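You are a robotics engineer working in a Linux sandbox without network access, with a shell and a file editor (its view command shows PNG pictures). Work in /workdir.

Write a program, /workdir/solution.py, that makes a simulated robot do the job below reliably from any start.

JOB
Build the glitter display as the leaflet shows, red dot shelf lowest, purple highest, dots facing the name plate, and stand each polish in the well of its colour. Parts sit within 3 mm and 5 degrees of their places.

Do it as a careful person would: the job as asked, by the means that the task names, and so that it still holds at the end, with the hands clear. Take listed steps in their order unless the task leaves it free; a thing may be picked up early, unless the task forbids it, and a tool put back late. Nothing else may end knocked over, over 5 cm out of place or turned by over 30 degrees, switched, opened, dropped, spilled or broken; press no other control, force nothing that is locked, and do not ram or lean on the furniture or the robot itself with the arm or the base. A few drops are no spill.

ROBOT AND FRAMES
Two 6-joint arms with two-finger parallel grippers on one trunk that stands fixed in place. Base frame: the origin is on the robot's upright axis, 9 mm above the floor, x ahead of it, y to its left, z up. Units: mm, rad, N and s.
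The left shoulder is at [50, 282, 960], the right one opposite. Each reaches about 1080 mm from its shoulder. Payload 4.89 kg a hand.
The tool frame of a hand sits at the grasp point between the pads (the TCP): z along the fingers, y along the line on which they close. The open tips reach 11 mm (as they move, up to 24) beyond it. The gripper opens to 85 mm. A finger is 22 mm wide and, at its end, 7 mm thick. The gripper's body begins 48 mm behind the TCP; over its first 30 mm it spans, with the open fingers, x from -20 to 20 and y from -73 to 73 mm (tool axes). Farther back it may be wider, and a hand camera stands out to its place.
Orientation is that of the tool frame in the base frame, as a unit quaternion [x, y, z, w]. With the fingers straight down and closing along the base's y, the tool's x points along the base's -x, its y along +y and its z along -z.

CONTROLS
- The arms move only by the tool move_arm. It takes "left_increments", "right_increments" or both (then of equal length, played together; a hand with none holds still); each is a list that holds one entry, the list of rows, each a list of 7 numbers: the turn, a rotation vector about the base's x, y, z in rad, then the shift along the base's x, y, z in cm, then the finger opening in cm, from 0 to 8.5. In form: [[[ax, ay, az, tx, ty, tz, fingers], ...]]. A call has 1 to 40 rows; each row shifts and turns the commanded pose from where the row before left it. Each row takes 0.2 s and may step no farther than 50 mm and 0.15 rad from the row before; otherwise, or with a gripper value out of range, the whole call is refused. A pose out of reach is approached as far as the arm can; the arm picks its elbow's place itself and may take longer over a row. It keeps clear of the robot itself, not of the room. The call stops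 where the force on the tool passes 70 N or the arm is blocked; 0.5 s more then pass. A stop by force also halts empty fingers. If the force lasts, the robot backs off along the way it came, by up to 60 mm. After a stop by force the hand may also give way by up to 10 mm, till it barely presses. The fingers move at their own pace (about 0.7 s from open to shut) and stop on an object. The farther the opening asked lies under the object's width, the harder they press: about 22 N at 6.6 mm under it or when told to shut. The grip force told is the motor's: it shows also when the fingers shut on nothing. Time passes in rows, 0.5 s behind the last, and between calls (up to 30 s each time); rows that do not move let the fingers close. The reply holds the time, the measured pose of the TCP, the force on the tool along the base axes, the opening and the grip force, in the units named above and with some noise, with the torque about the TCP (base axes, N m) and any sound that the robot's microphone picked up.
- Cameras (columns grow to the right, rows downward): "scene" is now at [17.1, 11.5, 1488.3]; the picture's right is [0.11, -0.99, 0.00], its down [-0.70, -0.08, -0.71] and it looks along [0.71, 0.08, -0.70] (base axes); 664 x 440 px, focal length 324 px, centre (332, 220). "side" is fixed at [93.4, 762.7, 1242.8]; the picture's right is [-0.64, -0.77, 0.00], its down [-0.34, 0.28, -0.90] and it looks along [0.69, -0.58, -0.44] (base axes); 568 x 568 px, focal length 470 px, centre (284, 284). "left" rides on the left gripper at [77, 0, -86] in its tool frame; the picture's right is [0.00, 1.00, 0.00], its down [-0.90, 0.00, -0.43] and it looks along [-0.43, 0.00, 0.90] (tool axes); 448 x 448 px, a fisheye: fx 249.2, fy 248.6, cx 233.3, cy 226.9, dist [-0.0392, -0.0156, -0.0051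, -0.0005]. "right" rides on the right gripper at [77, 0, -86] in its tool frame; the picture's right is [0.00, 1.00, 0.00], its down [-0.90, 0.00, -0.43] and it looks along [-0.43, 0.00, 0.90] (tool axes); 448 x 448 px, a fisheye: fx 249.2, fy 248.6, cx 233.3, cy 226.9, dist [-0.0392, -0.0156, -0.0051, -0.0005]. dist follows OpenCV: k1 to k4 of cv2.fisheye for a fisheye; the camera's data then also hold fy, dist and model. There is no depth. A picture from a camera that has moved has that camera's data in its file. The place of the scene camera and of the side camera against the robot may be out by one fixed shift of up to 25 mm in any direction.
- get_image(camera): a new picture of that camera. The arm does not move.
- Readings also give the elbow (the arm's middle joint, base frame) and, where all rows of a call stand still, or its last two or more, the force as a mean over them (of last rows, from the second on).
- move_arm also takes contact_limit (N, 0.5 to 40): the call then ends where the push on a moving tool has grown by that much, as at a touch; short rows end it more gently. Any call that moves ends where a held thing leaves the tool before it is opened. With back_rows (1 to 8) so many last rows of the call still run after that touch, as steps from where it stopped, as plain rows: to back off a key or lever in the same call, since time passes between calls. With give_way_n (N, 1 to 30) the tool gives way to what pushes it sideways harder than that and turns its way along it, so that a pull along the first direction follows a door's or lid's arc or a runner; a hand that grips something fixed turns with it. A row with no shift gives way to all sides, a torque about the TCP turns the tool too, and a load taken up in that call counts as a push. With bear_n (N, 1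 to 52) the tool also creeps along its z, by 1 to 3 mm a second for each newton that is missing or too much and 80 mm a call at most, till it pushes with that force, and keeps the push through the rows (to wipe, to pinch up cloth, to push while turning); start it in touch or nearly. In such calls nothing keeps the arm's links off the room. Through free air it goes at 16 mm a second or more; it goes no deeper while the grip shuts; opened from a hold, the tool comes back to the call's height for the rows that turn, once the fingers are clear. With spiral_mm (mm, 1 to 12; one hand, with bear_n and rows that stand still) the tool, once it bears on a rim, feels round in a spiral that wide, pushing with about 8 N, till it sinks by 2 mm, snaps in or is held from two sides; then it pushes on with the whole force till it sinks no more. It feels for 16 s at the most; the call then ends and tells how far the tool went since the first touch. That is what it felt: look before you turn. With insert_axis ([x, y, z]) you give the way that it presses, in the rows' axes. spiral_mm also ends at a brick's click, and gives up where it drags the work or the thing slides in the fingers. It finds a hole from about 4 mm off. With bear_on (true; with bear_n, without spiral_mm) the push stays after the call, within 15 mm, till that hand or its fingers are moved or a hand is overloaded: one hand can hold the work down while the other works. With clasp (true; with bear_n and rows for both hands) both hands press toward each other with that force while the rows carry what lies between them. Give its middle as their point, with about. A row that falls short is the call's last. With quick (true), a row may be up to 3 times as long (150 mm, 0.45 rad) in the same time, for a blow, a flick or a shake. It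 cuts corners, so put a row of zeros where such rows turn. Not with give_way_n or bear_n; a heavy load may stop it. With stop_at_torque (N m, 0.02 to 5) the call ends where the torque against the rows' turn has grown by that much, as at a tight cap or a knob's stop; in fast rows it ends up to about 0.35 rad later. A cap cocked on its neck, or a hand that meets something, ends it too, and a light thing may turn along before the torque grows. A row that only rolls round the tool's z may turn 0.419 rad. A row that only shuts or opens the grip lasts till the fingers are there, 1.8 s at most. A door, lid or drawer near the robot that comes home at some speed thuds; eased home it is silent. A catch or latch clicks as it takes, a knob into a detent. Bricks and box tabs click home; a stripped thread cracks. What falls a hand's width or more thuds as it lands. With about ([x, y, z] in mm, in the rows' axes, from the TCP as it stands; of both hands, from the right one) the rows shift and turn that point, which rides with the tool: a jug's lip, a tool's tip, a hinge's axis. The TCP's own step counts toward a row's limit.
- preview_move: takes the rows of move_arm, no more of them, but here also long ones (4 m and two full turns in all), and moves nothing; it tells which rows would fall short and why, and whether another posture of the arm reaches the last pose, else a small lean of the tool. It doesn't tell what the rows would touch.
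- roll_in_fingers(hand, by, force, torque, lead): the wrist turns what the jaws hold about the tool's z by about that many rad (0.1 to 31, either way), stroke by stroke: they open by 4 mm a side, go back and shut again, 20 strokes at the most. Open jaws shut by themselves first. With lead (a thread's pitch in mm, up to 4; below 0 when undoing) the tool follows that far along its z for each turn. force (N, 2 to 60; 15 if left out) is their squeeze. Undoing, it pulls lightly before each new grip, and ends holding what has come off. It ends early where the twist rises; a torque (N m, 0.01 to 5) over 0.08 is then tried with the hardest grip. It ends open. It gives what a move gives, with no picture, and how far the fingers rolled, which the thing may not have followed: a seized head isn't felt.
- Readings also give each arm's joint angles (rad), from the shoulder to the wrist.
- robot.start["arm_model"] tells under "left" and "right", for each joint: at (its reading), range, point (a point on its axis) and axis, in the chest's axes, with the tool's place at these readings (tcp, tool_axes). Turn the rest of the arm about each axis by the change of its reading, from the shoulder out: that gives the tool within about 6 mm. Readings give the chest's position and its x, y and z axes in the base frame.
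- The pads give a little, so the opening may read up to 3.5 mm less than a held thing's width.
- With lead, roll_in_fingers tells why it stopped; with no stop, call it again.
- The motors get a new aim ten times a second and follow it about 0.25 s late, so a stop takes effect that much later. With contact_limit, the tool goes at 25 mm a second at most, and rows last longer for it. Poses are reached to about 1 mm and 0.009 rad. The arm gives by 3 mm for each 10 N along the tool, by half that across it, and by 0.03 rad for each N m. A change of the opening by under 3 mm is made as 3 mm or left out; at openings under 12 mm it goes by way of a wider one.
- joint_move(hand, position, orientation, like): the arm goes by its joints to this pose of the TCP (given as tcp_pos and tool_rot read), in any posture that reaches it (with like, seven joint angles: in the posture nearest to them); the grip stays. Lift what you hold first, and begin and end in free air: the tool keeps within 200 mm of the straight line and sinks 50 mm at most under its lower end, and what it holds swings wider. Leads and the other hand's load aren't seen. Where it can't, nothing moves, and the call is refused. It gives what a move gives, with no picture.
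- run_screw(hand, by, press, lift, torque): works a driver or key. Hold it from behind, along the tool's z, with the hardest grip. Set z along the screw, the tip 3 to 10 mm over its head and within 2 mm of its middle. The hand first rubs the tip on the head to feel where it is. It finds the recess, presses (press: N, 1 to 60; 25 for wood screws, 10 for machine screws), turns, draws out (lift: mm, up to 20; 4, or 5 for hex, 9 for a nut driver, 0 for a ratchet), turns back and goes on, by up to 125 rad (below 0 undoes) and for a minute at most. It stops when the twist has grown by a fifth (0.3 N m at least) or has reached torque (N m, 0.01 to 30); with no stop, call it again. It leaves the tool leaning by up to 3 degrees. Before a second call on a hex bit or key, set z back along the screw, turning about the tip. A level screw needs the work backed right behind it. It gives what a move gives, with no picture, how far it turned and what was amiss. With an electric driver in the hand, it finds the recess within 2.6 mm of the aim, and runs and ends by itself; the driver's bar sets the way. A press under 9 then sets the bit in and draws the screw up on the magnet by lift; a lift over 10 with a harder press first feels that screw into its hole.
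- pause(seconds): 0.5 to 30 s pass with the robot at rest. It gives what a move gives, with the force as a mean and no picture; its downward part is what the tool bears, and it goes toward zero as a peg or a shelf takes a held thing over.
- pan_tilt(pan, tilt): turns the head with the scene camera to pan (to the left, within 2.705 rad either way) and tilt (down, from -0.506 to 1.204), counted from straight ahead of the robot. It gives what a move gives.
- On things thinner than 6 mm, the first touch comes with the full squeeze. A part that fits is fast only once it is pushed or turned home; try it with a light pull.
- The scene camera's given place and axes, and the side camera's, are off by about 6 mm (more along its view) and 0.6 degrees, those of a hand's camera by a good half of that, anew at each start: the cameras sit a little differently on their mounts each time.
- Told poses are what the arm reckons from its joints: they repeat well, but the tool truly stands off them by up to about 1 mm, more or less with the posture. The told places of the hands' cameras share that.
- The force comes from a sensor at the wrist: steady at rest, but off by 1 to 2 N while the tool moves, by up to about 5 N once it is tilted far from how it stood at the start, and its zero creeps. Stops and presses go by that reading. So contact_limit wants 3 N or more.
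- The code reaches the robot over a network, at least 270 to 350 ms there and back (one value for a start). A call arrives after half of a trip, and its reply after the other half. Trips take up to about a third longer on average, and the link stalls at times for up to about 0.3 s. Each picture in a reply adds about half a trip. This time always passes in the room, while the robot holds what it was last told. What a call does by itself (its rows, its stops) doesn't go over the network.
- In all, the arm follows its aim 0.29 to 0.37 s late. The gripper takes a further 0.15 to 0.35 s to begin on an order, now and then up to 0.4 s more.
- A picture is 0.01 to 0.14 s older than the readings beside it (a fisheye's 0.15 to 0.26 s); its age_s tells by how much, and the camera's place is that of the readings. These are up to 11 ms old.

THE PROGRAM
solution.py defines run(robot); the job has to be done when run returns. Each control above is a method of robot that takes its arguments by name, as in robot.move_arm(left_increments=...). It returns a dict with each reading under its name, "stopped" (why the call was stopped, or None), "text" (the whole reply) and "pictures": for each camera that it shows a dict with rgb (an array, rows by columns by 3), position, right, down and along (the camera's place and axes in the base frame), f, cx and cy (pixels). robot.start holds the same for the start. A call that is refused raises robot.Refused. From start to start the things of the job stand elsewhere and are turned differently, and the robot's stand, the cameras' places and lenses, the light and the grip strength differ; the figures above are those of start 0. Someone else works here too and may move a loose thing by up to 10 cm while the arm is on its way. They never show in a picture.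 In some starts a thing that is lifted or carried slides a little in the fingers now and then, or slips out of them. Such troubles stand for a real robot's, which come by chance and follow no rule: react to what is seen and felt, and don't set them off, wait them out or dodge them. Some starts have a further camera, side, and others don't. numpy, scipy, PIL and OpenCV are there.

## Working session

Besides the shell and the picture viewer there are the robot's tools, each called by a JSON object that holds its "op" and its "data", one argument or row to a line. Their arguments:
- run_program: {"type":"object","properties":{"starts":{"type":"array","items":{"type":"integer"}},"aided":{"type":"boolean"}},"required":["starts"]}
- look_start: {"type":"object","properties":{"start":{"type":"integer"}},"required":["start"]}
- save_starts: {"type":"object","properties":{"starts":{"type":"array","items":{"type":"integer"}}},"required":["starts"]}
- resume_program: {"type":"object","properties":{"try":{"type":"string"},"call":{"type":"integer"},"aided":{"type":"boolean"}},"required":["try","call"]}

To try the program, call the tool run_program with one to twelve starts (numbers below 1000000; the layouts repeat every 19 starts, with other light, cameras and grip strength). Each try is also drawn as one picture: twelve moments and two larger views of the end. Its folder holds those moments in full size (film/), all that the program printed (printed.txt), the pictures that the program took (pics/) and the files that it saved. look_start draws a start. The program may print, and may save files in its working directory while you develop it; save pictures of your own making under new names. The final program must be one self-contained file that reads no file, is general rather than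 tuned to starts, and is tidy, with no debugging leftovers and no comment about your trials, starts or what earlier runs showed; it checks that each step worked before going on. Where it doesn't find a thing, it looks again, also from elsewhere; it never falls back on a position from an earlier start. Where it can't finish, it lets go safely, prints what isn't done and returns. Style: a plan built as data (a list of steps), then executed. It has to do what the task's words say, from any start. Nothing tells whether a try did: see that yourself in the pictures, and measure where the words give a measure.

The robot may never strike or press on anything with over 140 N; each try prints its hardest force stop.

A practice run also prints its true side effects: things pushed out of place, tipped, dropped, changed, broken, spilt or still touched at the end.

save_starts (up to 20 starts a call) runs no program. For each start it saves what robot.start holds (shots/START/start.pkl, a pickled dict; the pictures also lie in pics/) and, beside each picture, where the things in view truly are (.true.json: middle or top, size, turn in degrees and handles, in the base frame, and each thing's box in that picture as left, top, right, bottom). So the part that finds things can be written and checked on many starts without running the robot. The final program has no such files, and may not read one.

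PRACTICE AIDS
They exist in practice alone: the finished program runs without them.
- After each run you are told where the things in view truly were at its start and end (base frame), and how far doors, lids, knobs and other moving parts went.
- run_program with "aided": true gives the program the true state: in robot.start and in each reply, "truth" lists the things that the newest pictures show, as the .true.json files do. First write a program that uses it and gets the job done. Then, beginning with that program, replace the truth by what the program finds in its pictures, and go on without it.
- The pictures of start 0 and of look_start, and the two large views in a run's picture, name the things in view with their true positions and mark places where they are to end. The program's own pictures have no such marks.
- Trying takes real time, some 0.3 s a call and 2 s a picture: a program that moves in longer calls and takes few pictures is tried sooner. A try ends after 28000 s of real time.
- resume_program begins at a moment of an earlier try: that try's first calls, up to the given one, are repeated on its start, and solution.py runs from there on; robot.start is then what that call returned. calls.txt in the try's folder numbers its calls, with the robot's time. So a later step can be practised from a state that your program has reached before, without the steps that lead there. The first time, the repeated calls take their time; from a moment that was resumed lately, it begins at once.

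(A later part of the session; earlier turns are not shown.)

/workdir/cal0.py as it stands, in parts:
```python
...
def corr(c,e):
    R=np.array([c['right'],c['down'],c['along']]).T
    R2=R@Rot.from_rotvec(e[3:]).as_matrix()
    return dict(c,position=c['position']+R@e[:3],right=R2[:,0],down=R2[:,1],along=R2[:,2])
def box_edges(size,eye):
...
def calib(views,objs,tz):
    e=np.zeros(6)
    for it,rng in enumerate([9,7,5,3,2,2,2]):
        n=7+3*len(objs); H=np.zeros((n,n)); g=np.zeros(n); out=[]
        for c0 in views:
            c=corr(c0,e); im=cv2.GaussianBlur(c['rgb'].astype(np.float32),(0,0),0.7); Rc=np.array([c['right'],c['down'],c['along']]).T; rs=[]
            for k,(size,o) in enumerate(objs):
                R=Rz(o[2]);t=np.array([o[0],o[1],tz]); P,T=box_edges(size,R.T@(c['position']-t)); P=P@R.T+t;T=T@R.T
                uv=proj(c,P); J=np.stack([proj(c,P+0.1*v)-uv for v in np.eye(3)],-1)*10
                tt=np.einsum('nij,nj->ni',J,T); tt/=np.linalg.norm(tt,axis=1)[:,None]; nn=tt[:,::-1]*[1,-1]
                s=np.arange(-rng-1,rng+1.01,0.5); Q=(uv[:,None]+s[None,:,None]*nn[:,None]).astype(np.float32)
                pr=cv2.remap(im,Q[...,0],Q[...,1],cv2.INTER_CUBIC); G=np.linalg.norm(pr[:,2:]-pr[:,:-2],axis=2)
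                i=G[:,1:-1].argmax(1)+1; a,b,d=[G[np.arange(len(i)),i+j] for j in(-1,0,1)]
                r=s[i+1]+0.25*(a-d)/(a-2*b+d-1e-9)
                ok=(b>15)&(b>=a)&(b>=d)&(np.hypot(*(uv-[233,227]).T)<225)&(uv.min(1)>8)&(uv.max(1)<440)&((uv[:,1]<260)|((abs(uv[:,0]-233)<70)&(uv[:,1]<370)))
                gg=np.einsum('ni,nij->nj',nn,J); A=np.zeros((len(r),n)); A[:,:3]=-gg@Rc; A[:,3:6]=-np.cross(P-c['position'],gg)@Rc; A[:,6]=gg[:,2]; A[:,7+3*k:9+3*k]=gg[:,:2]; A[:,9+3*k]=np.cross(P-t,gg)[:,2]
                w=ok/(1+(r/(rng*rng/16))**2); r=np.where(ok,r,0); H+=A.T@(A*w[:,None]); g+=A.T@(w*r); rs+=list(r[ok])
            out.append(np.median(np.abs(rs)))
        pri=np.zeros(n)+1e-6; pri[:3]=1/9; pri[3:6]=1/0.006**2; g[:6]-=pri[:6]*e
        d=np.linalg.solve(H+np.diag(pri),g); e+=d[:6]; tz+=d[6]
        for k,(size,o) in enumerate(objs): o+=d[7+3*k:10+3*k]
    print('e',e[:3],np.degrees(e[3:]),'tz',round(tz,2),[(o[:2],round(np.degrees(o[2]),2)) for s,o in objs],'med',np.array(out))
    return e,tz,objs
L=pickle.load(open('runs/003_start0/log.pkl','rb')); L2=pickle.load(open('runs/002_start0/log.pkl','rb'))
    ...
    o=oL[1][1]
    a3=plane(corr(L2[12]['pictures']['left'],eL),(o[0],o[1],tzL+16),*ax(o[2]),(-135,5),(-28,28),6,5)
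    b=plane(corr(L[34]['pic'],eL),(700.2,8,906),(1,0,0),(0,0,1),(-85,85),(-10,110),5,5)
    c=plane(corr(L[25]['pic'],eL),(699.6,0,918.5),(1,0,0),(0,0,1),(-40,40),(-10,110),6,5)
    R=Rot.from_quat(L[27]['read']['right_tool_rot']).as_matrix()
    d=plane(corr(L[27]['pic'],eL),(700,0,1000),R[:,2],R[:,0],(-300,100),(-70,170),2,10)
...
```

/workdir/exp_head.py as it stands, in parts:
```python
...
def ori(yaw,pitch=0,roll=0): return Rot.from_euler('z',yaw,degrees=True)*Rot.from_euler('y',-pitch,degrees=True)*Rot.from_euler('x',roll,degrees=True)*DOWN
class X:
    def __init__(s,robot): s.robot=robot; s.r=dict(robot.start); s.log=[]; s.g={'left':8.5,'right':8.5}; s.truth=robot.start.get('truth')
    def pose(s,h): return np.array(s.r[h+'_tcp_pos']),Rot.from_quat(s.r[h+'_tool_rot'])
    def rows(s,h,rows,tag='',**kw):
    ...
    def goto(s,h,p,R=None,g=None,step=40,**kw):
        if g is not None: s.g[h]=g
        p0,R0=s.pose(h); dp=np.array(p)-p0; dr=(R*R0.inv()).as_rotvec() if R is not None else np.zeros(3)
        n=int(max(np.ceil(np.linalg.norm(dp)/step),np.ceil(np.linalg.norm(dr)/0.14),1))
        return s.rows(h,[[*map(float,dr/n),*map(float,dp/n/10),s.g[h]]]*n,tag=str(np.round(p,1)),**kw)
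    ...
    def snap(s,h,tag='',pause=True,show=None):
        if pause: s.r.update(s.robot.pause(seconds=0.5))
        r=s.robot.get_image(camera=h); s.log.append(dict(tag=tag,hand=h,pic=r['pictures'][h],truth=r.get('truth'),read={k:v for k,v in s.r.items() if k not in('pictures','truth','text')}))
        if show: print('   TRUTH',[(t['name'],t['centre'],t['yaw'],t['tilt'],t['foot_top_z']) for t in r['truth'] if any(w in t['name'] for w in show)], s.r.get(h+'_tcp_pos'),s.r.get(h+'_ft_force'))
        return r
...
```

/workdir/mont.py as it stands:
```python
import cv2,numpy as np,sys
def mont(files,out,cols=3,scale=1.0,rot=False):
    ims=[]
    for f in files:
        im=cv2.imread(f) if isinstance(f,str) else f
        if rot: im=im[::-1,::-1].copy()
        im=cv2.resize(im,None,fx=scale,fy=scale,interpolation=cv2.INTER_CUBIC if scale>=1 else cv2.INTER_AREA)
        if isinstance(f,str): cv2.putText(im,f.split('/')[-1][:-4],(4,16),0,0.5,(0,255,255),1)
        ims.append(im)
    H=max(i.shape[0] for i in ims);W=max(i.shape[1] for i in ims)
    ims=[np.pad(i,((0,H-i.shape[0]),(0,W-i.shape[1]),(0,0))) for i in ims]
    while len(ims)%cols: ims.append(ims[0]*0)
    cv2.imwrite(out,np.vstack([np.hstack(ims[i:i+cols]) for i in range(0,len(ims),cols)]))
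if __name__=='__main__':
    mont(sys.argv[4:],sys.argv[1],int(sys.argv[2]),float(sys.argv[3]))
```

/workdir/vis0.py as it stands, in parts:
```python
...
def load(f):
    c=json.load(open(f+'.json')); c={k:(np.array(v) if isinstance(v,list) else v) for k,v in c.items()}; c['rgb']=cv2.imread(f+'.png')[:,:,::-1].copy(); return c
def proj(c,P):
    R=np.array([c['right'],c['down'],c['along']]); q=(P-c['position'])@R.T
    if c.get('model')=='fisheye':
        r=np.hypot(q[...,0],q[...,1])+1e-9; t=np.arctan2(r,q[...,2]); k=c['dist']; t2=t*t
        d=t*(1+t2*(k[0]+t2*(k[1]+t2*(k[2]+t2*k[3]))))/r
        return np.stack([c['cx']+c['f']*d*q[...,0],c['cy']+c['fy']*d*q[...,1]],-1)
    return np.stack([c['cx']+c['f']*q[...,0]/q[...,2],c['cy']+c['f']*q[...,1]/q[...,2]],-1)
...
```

View /workdir/pics/a.png

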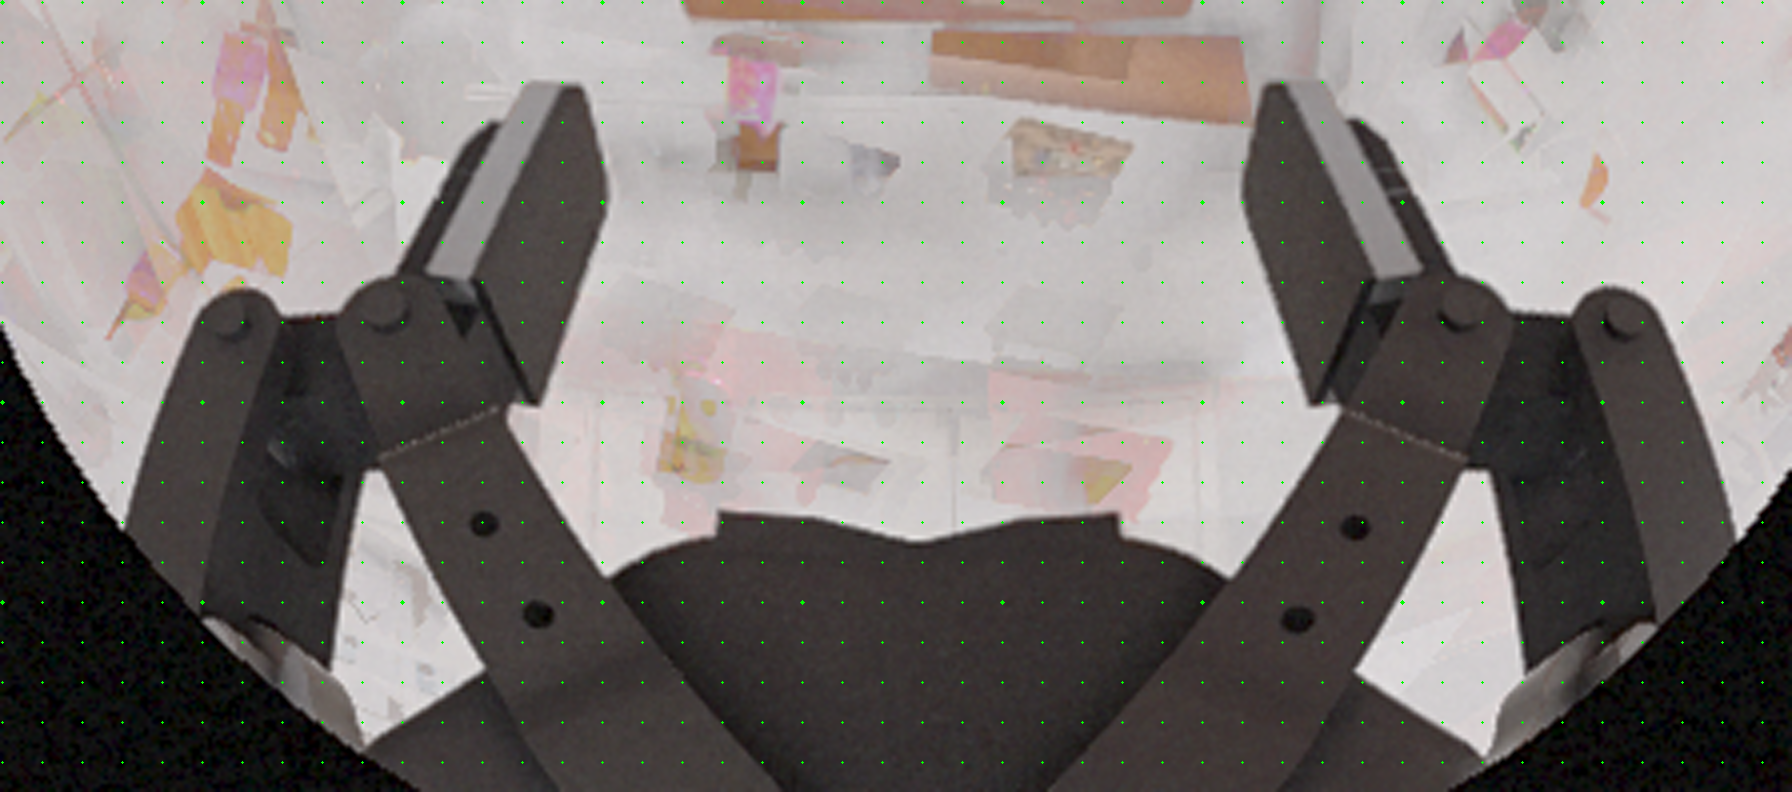

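{"op": "save_starts", "data": {
  "starts": [19,20,21,22,23,24,25,26,27,28,29,30,31,32,33,34,35,36,37,38]
}}

```text
shots/19: start.pkl, pics/000_scene.true.json, pics/000_right.true.json, pics/000_left.true.json, pics/000_side.true.json
shots/20: start.pkl, pics/000_scene.true.json, pics/000_right.true.json, pics/000_left.true.json, pics/000_side.true.json
shots/21: start.pkl, pics/000_scene.true.json, pics/000_right.true.json, pics/000_left.true.json, pics/000_side.true.json
shots/22: start.pkl, pics/000_scene.true.json, pics/000_right.true.json, pics/000_left.true.json, pics/000_side.true.json
shots/23: start.pkl, pics/000_scene.true.json, pics/000_right.true.json, pics/000_left.true.json, pics/000_side.true.json
shots/24: start.pkl, pics/000_scene.true.json, pics/000_right.true.json, pics/000_left.true.json, pics/000_side.true.json
shots/25: start.pkl, pics/000_scene.true.json, pics/000_right.true.json, pics/000_left.true.json, pics/000_side.true.json
shots/26: start.pkl, pics/000_scene.true.json, pics/000_right.true.json, pics/000_left.true.json, pics/000_side.true.json
shots/27: start.pkl, pics/000_scene.true.json, pics/000_right.true.json, pics/000_left.true.json, pics/000_side.true.json
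shots/28: start.pkl, pics/000_scene.true.json, pics/000_right.true.json, pics/000_left.true.json, pics/000_side.true.json
shots/29: start.pkl, pics/000_scene.true.json, pics/000_right.true.json, pics/000_left.true.json, pics/000_side.true.json
shots/30: start.pkl, pics/000_scene.true.json, pics/000_right.true.json, pics/000_left.true.json, pics/000_side.true.json
shots/31: start.pkl, pics/000_scene.true.json, pics/000_right.true.json, pics/000_left.true.json, pics/000_side.true.json
shots/32: start.pkl, pics/000_scene.true.json, pics/000_right.true.json, pics/000_left.true.json, pics/000_side.true.json
shots/33: start.pkl, pics/000_scene.true.json, pics/000_right.true.json, pics/000_left.true.json, pics/000_side.true.json
shots/34: start.pkl, pics/000_scene.true.json, pics/000_right.true.json, pics/000_left.true.json, pics/000_side.true.json
shots/35: start.pkl, pics/000_scene.true.json, pics/000_right.true.json, pics/000_left.true.json, pics/000_side.true.json
shots/36: start.pkl, pics/000_scene.true.json, pics/000_right.true.json, pics/000_left.true.json, pics/000_side.true.json
shots/37: start.pkl, pics/000_scene.true.json, pics/000_right.true.json, pics/000_left.true.json, pics/000_side.true.json
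shots/38: start.pkl, pics/000_scene.true.json, pics/000_right.true.json, pics/000_left.true.json, pics/000_side.true.json
```

```bash
cd /workdir && cat > cal1.py <<'E'
from cal0 import *
from scipy.optimize import least_squares
def unproj(c,uv):
    m=(np.array(uv,float)-[c['cx'],c['cy']])/[c['f'],c['fy']]; d=np.linalg.norm(m); t=d; k=c['dist']
    for _ in range(20): t=d/(1+k[0]*t**2+k[1]*t**4+k[2]*t**6+k[3]*t**8)
    return (c['right']*m[0]+c['down']*m[1])/d*np.sin(t)+c['along']*np.cos(t)
# nominal mount
Ms=[]
for l in L:
    if l['tag']=='nopause': continue
    h=l['hand'];R=Rot.from_quat(l['read'][h+'_tool_rot']).as_matrix();c=l['pic']
    Ms.append(np.r_[R.T@(c['position']-l['read'][h+'_tcp_pos']),R.T@c['along'],R.T@c['right']])
M=np.mean(Ms,0); print(np.round(M,4).tolist(),np.std(Ms,0))
al=np.array([M[3],0,M[5]]);al/=np.linalg.norm(al)
base=dict(L[0]['pic'],position=np.array([M[0],0,M[2]]),right=np.array([0,1.,0]),along=al,down=np.cross(al,[0,1,0]))
segs=[((604,215),(545,385),-11,-11),((586,105),(604,175),7,-7),((535,82),(572,83),10,10),((512,430),(600,565),19.5,19.5),((388,478),(475,646),19.5,19.5),((728,512),(810,519),30,30),((835,524),(900,539),30,30),((193,330),(135,490),12,12),((362,485),(335,640),-10,-10),((288,317),(328,315),8,8),((470,678),(400,724),12,12),((460,160),(406,258),7,7)]
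c=corr(base,eL); S=[]
for a,b,xa,xb in segs:
    s=[]
    for p,x in((a,xa),(b,xb)):
        r=unproj(c,[(p[0]-1.5)/4,(p[1]-1.5)/4+250]); s.append(c['position']+r*(x-c['position'][0])/r[0])
    S.append(s)
S=np.array(S); print(S.reshape(-1,6))
ims=[np.percentile([l['pic']['rgb'] for l in L[:9]],75,axis=0),np.percentile([l['pic']['rgb'] for l in L[41:47]],75,axis=0)]
for s in range(1,39):
    d=pickle.load(open(f'shots/{s}/start.pkl','rb')); ims+=[d['pictures'][h]['rgb'] for h in('left','right')]
ims=[cv2.GaussianBlur(i.astype(np.float32).mean(2),(0,0),0.7) for i in ims]
f=np.linspace(0,1,8)[None,:,None]
def pts(S):
    S2=np.concatenate([S,(S*[1,-1,1])[:,::-1]]); return (S2[:,:1]*(1-f)+S2[:,1:]*f).reshape(-1,3),np.repeat(S2[:,1]-S2[:,0],8,0)
def normals(c,P,T):
    uv=proj(c,P); t=proj(c,P+0.01*T)-uv; t/=np.linalg.norm(t,axis=1)[:,None]; return uv,t[:,::-1]*[1,-1]
def samp(im,Q): Q=Q.astype(np.float32); return cv2.remap(im,Q[...,0],Q[...,1],cv2.INTER_CUBIC)
P,T=pts(S); uv,n=normals(c,P,T); d=(samp(ims[0],(uv+2*n)[None])-samp(ims[0],(uv-2*n)[None]))[0].reshape(-1,8).mean(1)
for i in range(len(S)):
    if d[i]<0: S[i]=S[i,::-1].copy()
P,T=pts(S); uv,n=normals(base,P,T); Rc=np.array([base['right'],base['down'],base['along']]).T
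G=np.stack(np.meshgrid(*[np.arange(-10,10.1,1.)]*3),-1).reshape(-1,3); U=proj(base,P[None]-(G@Rc.T)[:,None])
E=[]
for im in ims:
    li=np.log(im+10); sc=(samp(li,U+4*n)-samp(li,U-4*n)).mean(1); E.append(np.r_[G[sc.argmax()],0,0,0])
E=np.array(E); S0=S.copy()
def meas(im,uv,n,rng):
    s=np.arange(-rng-1,rng+1.01,0.5); pr=samp(im,uv[:,None]+s[None,:,None]*n[:,None]); G=pr[:,2:]-pr[:,:-2]
    i=G[:,1:-1].argmax(1)+1; a,b,d=[G[np.arange(len(i)),i+j] for j in(-1,0,1)]
    ok=(b>12)&(b>=a)&(b>=d); return np.where(ok,s[i+1]+0.25*(a-d)/(a-2*b+d-1e-9),0),ok
for it,rng in enumerate([5,4,4,3,3,3,2,2,2,2,2]):
    N=len(E)*6; n_=N+S.size; H=np.zeros((n_,n_)); g=np.zeros(n_); P,T=pts(S); RS=[]
    dP=np.array([pts(S+v.reshape(S.shape))[0]-P for v in np.eye(S.size)]); cov=[]
    for k,im in enumerate(ims):
        c=corr(base,E[k]); uv,n=normals(c,P,T); r,ok=meas(im,uv,n,rng); J=np.stack([proj(c,P+0.01*v)-uv for v in np.eye(3)],-1)*100; gg=np.einsum('ni,nij->nj',n,J)
        A=np.c_[-gg@Rc,-np.cross(P-c['position'],gg)@Rc,np.einsum('snj,nj->ns',dP,gg)*(it>0)]; w=ok/(1+(r/(rng*rng/16))**2)/0.25**2; ix=np.r_[6*k:6*k+6,N:n_]
        h=A.T@(A*w[:,None]); H[np.ix_(ix,ix)]+=h; g[ix]+=A.T@(w*r); RS.append(np.where(ok,r,np.nan)); cov.append(np.sqrt(np.diag(np.linalg.inv(h[:6,:6]))))
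    pri=np.r_[np.tile([1/9]*3+[1/0.006**2]*3,len(E)),np.full(S.size,1/100)]; x=np.r_[E.ravel(),(S-S0).ravel()]
    pri[:12]=np.tile([1/0.5**2]*3+[1/0.0012**2]*3,2); x[:6]-=eL; x[6:12]-=eR
    for i,j,v in[(0,0,-11),(0,1,-42.6),(1,1,-42.6),(1,2,11)]:
        for e in(0,1): q=N+i*6+e*3+j; pri[q]=1/0.15**2; x[q]=S[i,e,j]-v
    d=np.linalg.solve(H+np.diag(pri),g-pri*x); E+=d[:N].reshape(-1,6); S+=d[N:].reshape(S.shape)
RS=np.array(RS); print('med res by seg',np.nanmedian(np.abs(RS.reshape(len(E),2,-1,8)),axis=(0,1,3)))
print('by pic',np.nanmedian(np.abs(RS),1))
print(S.reshape(-1,6).round(2).tolist()); E[:,3:]=np.degrees(E[:,3:]); print(E[:2],E.mean(0),E.std(0),np.abs(E).max(0),np.median(cov,0)*[1,1,1,57,57,57])
E
python3 cal1.py
```

```text
e [ 1.43 -2.28 -2.08] [-0.27  0.14  0.24] tz 731.28 [(array([854.69, 114.6 ]), np.float64(-90.13)), (array([843.7 , 298.39]), np.float64(-1.19)), (array([920.27, 379.78]), np.float64(-177.83))] med [0.29 0.19 0.22 0.16 0.25 0.2  0.28]
e [3.26 4.8  6.95] [-0.05  0.15 -0.07] tz 732.47 [(array([853.46, 113.52]), np.float64(-90.76)), (array([843.81, 299.7 ]), np.float64(-1.17)), (array([920.97, 380.66]), np.float64(-178.22))] med [0.26 0.3  0.22 0.29 0.47 0.11]
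[77.4554, 0.017, -86.3502, -0.4294, 0.0001, 0.9031, 0.0012, 1.0, 0.0005] [0.36 0.45 0.38 0.   0.   0.   0.   0.   0.  ]
[[-11.   -43.33   7.17 -11.   -43.35 -23.28]
 [  7.   -42.41   8.56  -7.   -43.49  11.06]
 [ 10.   -49.03   8.9   10.   -43.87   9.08]
 [ 19.5  -29.89 -49.55  19.5  -20.63 -60.14]
 [ 19.5  -38.69 -56.68  19.5  -28.02 -69.16]
 [ 30.   -10.11 -59.99  30.    -5.47 -60.07]
 [ 30.    -4.07 -60.34  30.    -0.49 -61.26]
 [ 12.   -73.83 -43.08  12.   -71.02 -65.88]
 [-10.   -61.07 -43.89 -10.   -58.03 -65.86]
 [  8.   -66.1  -34.61   8.   -61.12 -32.95]
 [ 12.   -31.45 -70.07  12.   -36.22 -76.86]
 [  7.   -55.71  -4.12   7.   -55.9  -21.71]]
med res by seg [0.13 0.21 0.09 1.49 0.14 1.17 0.76 0.76 0.11 1.49 1.58 0.14]
by pic [0.15 0.13 0.34 0.15 0.32 0.19 0.27 0.28 0.19 0.19 0.39 0.2  0.23 0.26 0.14 0.34 0.17 0.28 0.27 0.15 0.26 0.21 0.17 0.21 0.34 0.15 0.18 0.15 0.51 0.15 0.16 0.17 0.31 0.16 0.17 0.16 0.19 0.12 0.14
 0.18 0.26 0.22 0.38 0.19 0.15 0.21 0.13 0.16 0.25 0.23 0.19 0.15 0.18 0.12 0.17 0.13 0.17 0.11 0.21 0.15 0.22 0.15 0.18 0.15 0.2  0.32 0.14 0.25 0.26 0.17 0.2  0.13 0.15 0.14 0.23 0.3  0.15 0.17]
[[-10.87, -42.82, 1.69, -10.9, -42.81, -31.07], [12.99, -42.74, 10.92, -0.41, -42.76, 10.92], [10.37, -49.37, 8.56, 10.48, -44.39, 8.17], [20.25, -20.88, -58.55, 19.19, -22.2, -57.1], [17.48, -30.0, -67.03, 17.09, -31.89, -64.95], [26.85, -8.47, -57.53, 29.16, -4.56, -58.59], [22.82, 0.43, -57.67, 24.86, 1.22, -58.82], [7.36, -74.28, -73.0, 14.05, -69.8, -58.66], [-11.35, -62.0, -40.15, -11.48, -59.09, -63.14], [8.18, -66.53, -31.59, 10.57, -62.26, -32.03], [11.95, -34.33, -71.88, 13.1, -33.54, -72.22], [6.87, -56.27, -21.68, 7.06, -56.08, -4.58]]
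[[ 1.3  -1.8  -1.22 -0.19  0.14  0.3 ]
 [ 3.78  4.13  8.3  -0.02  0.2  -0.13]] [-0.03  0.79  0.35 -0.05  0.16 -0.03] [1.88 2.   3.88 0.26 0.21 0.21] [5.41 4.96 8.46 0.79 0.61 0.66] [0.09 0.07 0.04 0.05 0.04 0.03]
```

```bash
cd /workdir && python3 - <<'E'
s=open('cal1.py').read()
s=s.replace("    d=np.linalg.solve(H+np.diag(pri),g-pri*x); E","""    for i in range(len(S)):
        t=S[i,1]-S[i,0]; t/=np.linalg.norm(t)
        for e in(0,1): q=N+i*6+e*3; H[q:q+3,q:q+3]+=1e6*np.outer(t,t)
    d=np.linalg.solve(H+np.diag(pri),g-pri*x); E""")
s=s.replace("[5,4,4,3,3,3,2,2,2,2,2]","[6,6,5,5,5,4,4,4,3,3,3,3,3,2.5,2.5,2.5,2.5]")
s=s.replace("[(0,0,-11),(0,1,-42.6),(1,1,-42.6),(1,2,11)]","[(0,0,-11),(0,1,-42.6),(1,1,-42.6)]")
s+='''
print(np.nanmedian(RS.reshape(len(E),2,-1,8),axis=0).transpose(1,0,2).reshape(-1,16))
E[:,3:]=np.radians(E[:,3:]); o=[]
for k in (1,4,28):
    im=cv2.resize(cv2.cvtColor((255*(ims[k]/255)**.6).astype(np.uint8),cv2.COLOR_GRAY2BGR),None,fx=2.5,fy=2.5,interpolation=cv2.INTER_CUBIC)
    for u in proj(corr(base,E[k]),pts(S)[0]): cv2.circle(im,tuple(int(v) for v in u*2.5+1.25),1,(0,255,0),-1)
    o.append(im[620:])
mont(o,'pics/a.png',1,0.8)
'''
open('cal1.py','w').write(s)
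E
python3 cal1.py | tail -19
```

```text
 [  7.   -55.71  -4.12   7.   -55.9  -21.71]]
med res by seg [0.15 0.13 0.13 0.16 0.14 0.25 0.29 0.12 0.16 0.09 0.08 0.13]
by pic [0.12 0.15 0.21 0.12 0.24 0.21 0.14 0.16 0.12 0.17 0.24 0.17 0.19 0.16 0.12 0.18 0.13 0.21 0.15 0.14 0.19 0.13 0.11 0.16 0.2  0.11 0.16 0.12 0.18 0.18 0.15 0.16 0.21 0.12 0.16 0.1  0.15 0.14 0.12
 0.12 0.15 0.11 0.22 0.14 0.08 0.14 0.11 0.15 0.14 0.14 0.13 0.11 0.11 0.11 0.16 0.1  0.13 0.13 0.18 0.11 0.2  0.1  0.12 0.12 0.14 0.18 0.11 0.16 0.21 0.13 0.16 0.11 0.13 0.12 0.14 0.23 0.13 0.11]
[[-10.84, -42.83, 7.17, -10.89, -42.76, -23.28], [7.34, -42.62, 10.15, -7.14, -42.65, 10.17], [10.67, -49.42, 7.69, 10.75, -43.7, 7.42], [16.17, -29.71, -49.51, 16.11, -20.53, -60.23], [17.11, -28.29, -69.39, 17.12, -38.94, -56.88], [10.26, -10.02, -49.05, 10.21, -5.04, -49.84], [10.0, -1.52, -51.04, 10.13, 2.3, -50.8], [11.69, -71.08, -65.95, 12.03, -73.73, -43.1], [-11.77, -61.77, -43.99, -11.69, -58.86, -66.01], [7.55, -66.57, -34.27, 7.25, -61.63, -32.18], [7.71, -38.16, -75.67, 7.89, -33.16, -68.92], [6.92, -56.18, -21.71, 7.08, -56.02, -4.1]]
[[ 1.44 -1.64 -1.45 -0.19  0.07  0.3 ]
 [ 3.9   4.21  8.2  -0.06  0.12 -0.14]] [ 0.09  0.95  0.12 -0.04  0.08 -0.04] [1.9  1.99 3.87 0.24 0.2  0.2 ] [5.68 5.16 8.43 0.78 0.6  0.57] [0.05 0.05 0.03 0.04 0.02 0.02]
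[[-0.17 -0.03 -0.05 -0.08 -0.04 -0.04 -0.07 -0.11  0.06  0.1   0.05  0.09  0.11  0.15  0.15 -0.01]
 [-0.16 -0.03 -0.05 -0.05 -0.04 -0.03 -0.05 -0.25 -0.02  0.17  0.07  0.13  0.1   0.1   0.08 -0.02]
 [-0.36  0.    0.13  0.15  0.2   0.06 -0.14 -0.04 -0.08 -0.14  0.01  0.12  0.12  0.08  0.03 -0.46]
 [ 0.01 -0.02  0.02  0.05  0.01 -0.01 -0.    0.01  0.34  0.02 -0.01  0.02  0.01 -0.03  0.    0.01]
 [-0.04 -0.05 -0.08 -0.06 -0.04 -0.02 -0.05 -0.07  0.1   0.1   0.1   0.1   0.07  0.06  0.05  0.08]
 [-0.46 -0.13  0.17  0.4   0.28  0.09 -0.09 -0.31 -0.34 -0.11  0.09  0.28  0.38  0.14 -0.16 -0.48]
 [ 0.71  0.19 -0.19 -0.39 -0.37 -0.14  0.13  0.41  0.39  0.13 -0.13 -0.34 -0.38 -0.19  0.16  0.69]
 [-0.14 -0.1  -0.09 -0.1  -0.07 -0.09 -0.08 -0.09  0.08  0.09  0.13  0.13  0.14  0.14  0.12  0.14]
 [ 0.04  0.01  0.05  0.02  0.02  0.05  0.05  0.06 -0.07 -0.03 -0.06 -0.08 -0.01  0.01 -0.01  0.01]
 [ 0.13  0.01  0.01  0.01  0.06  0.08  0.08  0.11 -0.07 -0.04 -0.08 -0.08 -0.07 -0.08 -0.07  0.  ]
 [ 0.04  0.07  0.03  0.05  0.02  0.04  0.05  0.04 -0.05 -0.02 -0.03 -0.   -0.03 -0.03 -0.04 -0.04]
 [ 0.03  0.01  0.05  0.08 -0.04  0.11 -0.12  0.11  0.05 -0.23  0.07 -0.11 -0.02 -0.03 -0.   -0.04]]
```

View /workdir/pics/a.png

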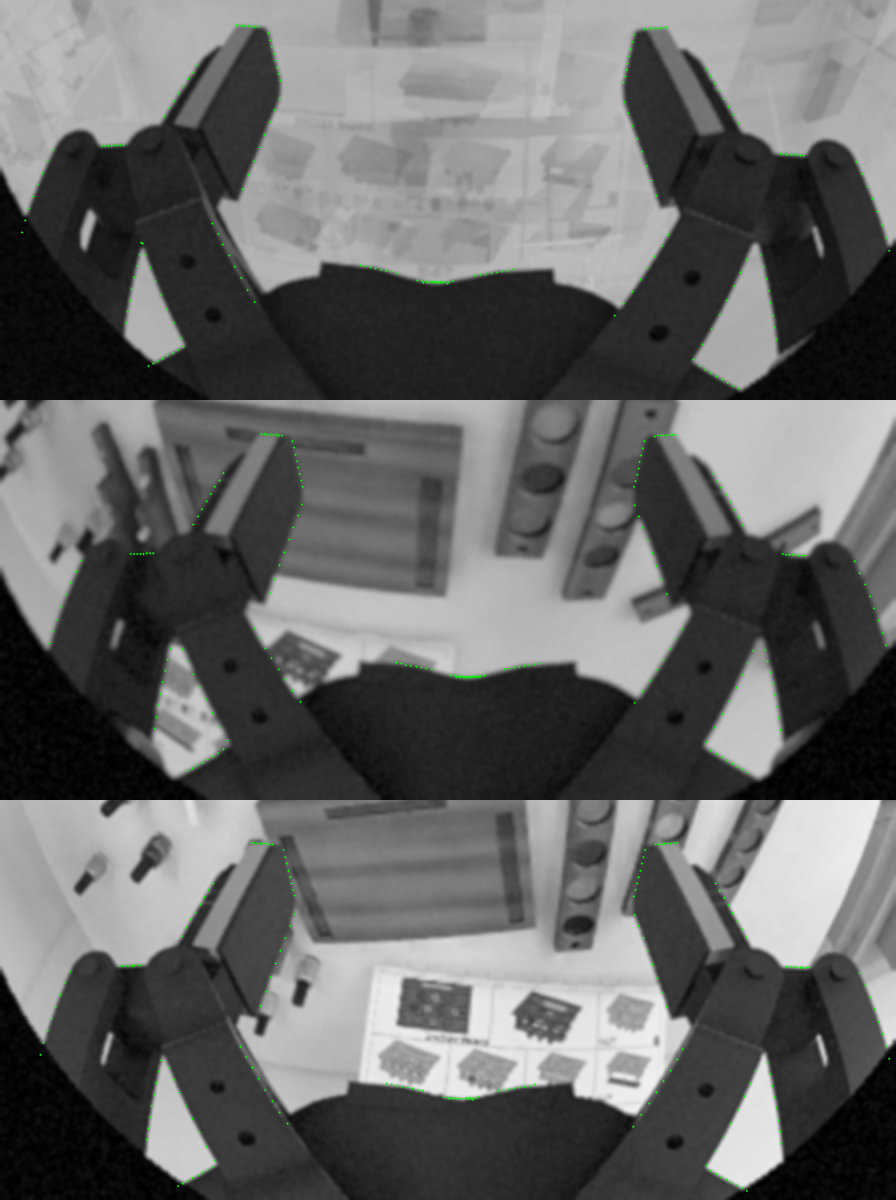

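```bash
cd /workdir && python3 - <<'E'
s=open('cal1.py').read()
s=s.replace("S=np.array(S); print(S.reshape(-1,6))","""S=np.array([[-10.84, -42.83, 5, -10.89, -42.76, -22], [6, -42.62, 10.15, -6, -42.65, 10.17], [10.67, -48.6, 7.69, 10.75, -44.5, 7.42], [17.11, -28.8, -68.8, 17.12, -38.4, -57.5], [10.26, -13, -49.05, 10.21, -8.6, -49.05], [10.0, -5.4, -49.7, 10.13, -2.2, -50.7], [11.69, -71.9, -59, 12.03, -73.73, -43.1], [-11.77, -61.5, -46, -11.69, -59.1, -64], [7.55, -66.2, -34.1, 7.25, -62, -32.35], [7.71, -36.9, -74, 7.89, -33.4, -69.3], [6.92, -56.18, -21.71, 7.08, -56.02, -4.1]]).reshape(-1,2,3)
for l,m in list(zip(L[1:],Ms))[::2]: print(l['hand'],l['read'][l['hand']+'_tool_rot'],m[:3],(m[3:]*1000).round(1))""")
open('cal1.py','w').write(s)
E
python3 cal1.py | sed -n 3,34p
```

```text
[77.4554, 0.017, -86.3502, -0.4294, 0.0001, 0.9031, 0.0012, 1.0, 0.0005] [0.36 0.45 0.38 0.   0.   0.   0.   0.   0.  ]
left [0.0, 1.0, 0.0, 0.0] [ 77.3  -0.3 -86.4] [-429.6   -0.7  903.1    0.3 1000.     0.9]
left [-0.003, 1.0, 0.0, 0.001] [ 76.83  -0.34 -86.65] [-428.1   -0.1  903.8   -0.2 1000.     0.1]
left [0.996, 0.088, 0.001, -0.003] [ 77.16  -0.21 -86.61] [-432.     1.1  901.9    1.3  999.9   -0.6]
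left [0.002, 0.965, -0.003, 0.261] [ 76.94  -0.37 -86.59] [-428.1    1.   903.7    2.  1000.    -0.2]
left [0.002, 1.0, 0.001, 0.001] [ 77.22  -0.44 -86.96] [-427.8    0.3  903.9    2.  1000.     0.5]
left [0.002, 1.0, 0.001, 0.001] [ 77.22  -0.44 -86.96] [-427.8    0.3  903.9    2.  1000.     0.5]
left [0.002, 1.0, 0.001, 0.001] [ 77.22  -0.44 -86.96] [-427.8    0.3  903.9    2.  1000.     0.5]
left [0.468, 0.884, -0.001, 0.002] [ 77.11  -0.51 -86.95] [-429.2   -1.6  903.2    1.1 1000.     2.2]
left [0.708, 0.706, -0.002, -0.003] [ 77.22  -0.23 -86.49] [-430.7   -1.3  902.5    0.9 1000.     1.8]
left [0.709, 0.705, -0.001, 0.001] [ 77.35  -0.44 -86.42] [-431.2   -0.6  902.2    1.8 1000.     1.5]
right [0.0, 1.0, 0.0, 0.0] [ 78.    0.  -86.1] [-429.1    0.5  903.3    1.3 1000.     0.1]
right [0.0, 1.0, 0.0, 0.0] [ 77.9   0.5 -86. ] [-429.1    1.1  903.2    1.5 1000.    -0.4]
left [0.597, 0.603, -0.373, 0.375] [ 76.98  -0.67 -86.33] [-431.5    1.2  902.1    1.7 1000.1   -0.5]
left [0.597, 0.603, -0.373, 0.375] [ 76.98  -0.67 -86.33] [-431.5    1.2  902.1    1.7 1000.1   -0.5]
right [-0.003, 1.0, 0.004, 0.0] [ 77.6    0.25 -86.1 ] [-428.7   -0.6  903.4    1.7 1000.     1.5]
right [0.062, 0.989, -0.008, 0.132] [ 77.63   0.58 -85.86] [-428.6   -1.   903.5    0.7 1000.1    1.4]
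right [0.062, 0.989, -0.008, 0.132] [ 77.67   0.76 -86.18] [-428.4   -0.8  903.7    0.9 1000.1    1.4]
right [0.002, 0.991, 0.001, 0.131] [ 77.98   0.6  -86.22] [-428.7    0.2  903.5    2.7 1000.     1.1]
right [0.001, 0.992, 0.0, 0.13] [ 77.54   0.32 -86.09] [-428.2   -0.5  903.7    0.6 1000.     0.8]
right [0.007, 0.991, 0.006, 0.135] [ 77.54   0.26 -85.97] [-428.6   -0.6  903.5    1.2  999.9    1.3]
right [-0.002, 1.0, 0.001, 0.014] [ 77.82   0.69 -86.01] [-429.5    0.3  903.1    0.7 1000.    -0.2]
right [0.996, -0.087, 0.0, 0.0] [ 77.91   0.19 -86.3 ] [-431.8    1.3  902.     1.3  999.9   -0.8]
right [-0.002, 0.966, 0.0, 0.259] [ 77.61   0.49 -85.95] [-428.4   -1.9  903.5    0.1 1000.     2.1]
med res by seg [0.15 0.14 0.11 0.14 0.09 0.07 0.11 0.17 0.09 0.08 0.13]
by pic [0.1  0.12 0.14 0.08 0.19 0.14 0.14 0.11 0.1  0.1  0.21 0.13 0.15 0.11 0.12 0.12 0.11 0.12 0.13 0.09 0.1  0.1  0.11 0.12 0.13 0.1  0.12 0.08 0.1  0.14 0.11 0.1  0.16 0.1  0.13 0.08 0.11 0.08 0.08
 0.12 0.12 0.1  0.15 0.11 0.1  0.11 0.1  0.11 0.13 0.11 0.09 0.1  0.08 0.1  0.12 0.08 0.1  0.09 0.16 0.09 0.17 0.09 0.11 0.08 0.11 0.17 0.09 0.12 0.22 0.1  0.12 0.07 0.11 0.08 0.12 0.16 0.09 0.09]
[[-10.85, -42.78, 5.0, -10.9, -42.78, -22.0], [6.0, -42.61, 10.13, -6.01, -42.67, 10.26], [10.7, -48.6, 7.72, 10.62, -44.38, 7.54], [17.02, -28.82, -68.82, 17.02, -38.43, -57.54], [10.18, -13.01, -49.22, 10.17, -8.61, -49.21], [10.25, -5.39, -49.92, 10.06, -2.09, -50.71], [11.82, -71.85, -58.98, 11.78, -73.98, -43.11], [-11.94, -61.62, -46.02, -11.8, -59.19, -64.02], [7.25, -66.39, -33.94, 7.17, -62.07, -32.28], [7.74, -36.89, -73.99, 7.7, -33.47, -69.22], [6.91, -56.18, -21.71, 7.02, -56.06, -4.09]]
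[[ 1.44 -1.62 -1.48 -0.2   0.07  0.3 ]
 [ 3.93  4.24  8.17 -0.06  0.11 -0.13]] [ 0.09  0.98  0.09 -0.04  0.08 -0.04] [1.9  1.99 3.88 0.24 0.2  0.2 ] [5.65 5.21 8.47 0.79 0.59 0.56] [0.05 0.05 0.03 0.04 0.02 0.02]
[[-0.07 -0.05 -0.08 -0.1  -0.05 -0.06 -0.07 -0.05  0.11  0.08  0.07  0.13  0.13  0.12  0.12  0.09]
 [-0.07 -0.07 -0.07 -0.11 -0.09 -0.08 -0.1  -0.12  0.1   0.09  0.09  0.09  0.08  0.08  0.09  0.08]
```

```bash
cd /workdir
cat exp_head.py > solution.py; cat >> solution.py <<'E'
def run(robot):
    x=X(robot); pics=[(h,robot.start['pictures'][h]) for h in('left','right')]
    import io,contextlib
    with contextlib.redirect_stdout(io.StringIO()):
      for h,s in(('left',1),('right',-1)):
        for cx,cy,t in[(720,120,15),(840,180,10),(720,340,15),(840,460,10),(720,560,15)]:
            R=ori(0,t); x.goto(h,np.array([cx,s*cy,1070])-R.apply([77,0,-86]),R); x.snap(h); pics.append((h,x.log[-1]['pic']))
    pickle.dump(pics,open('survey.pkl','wb'))
E
```

```text
(no output)
```

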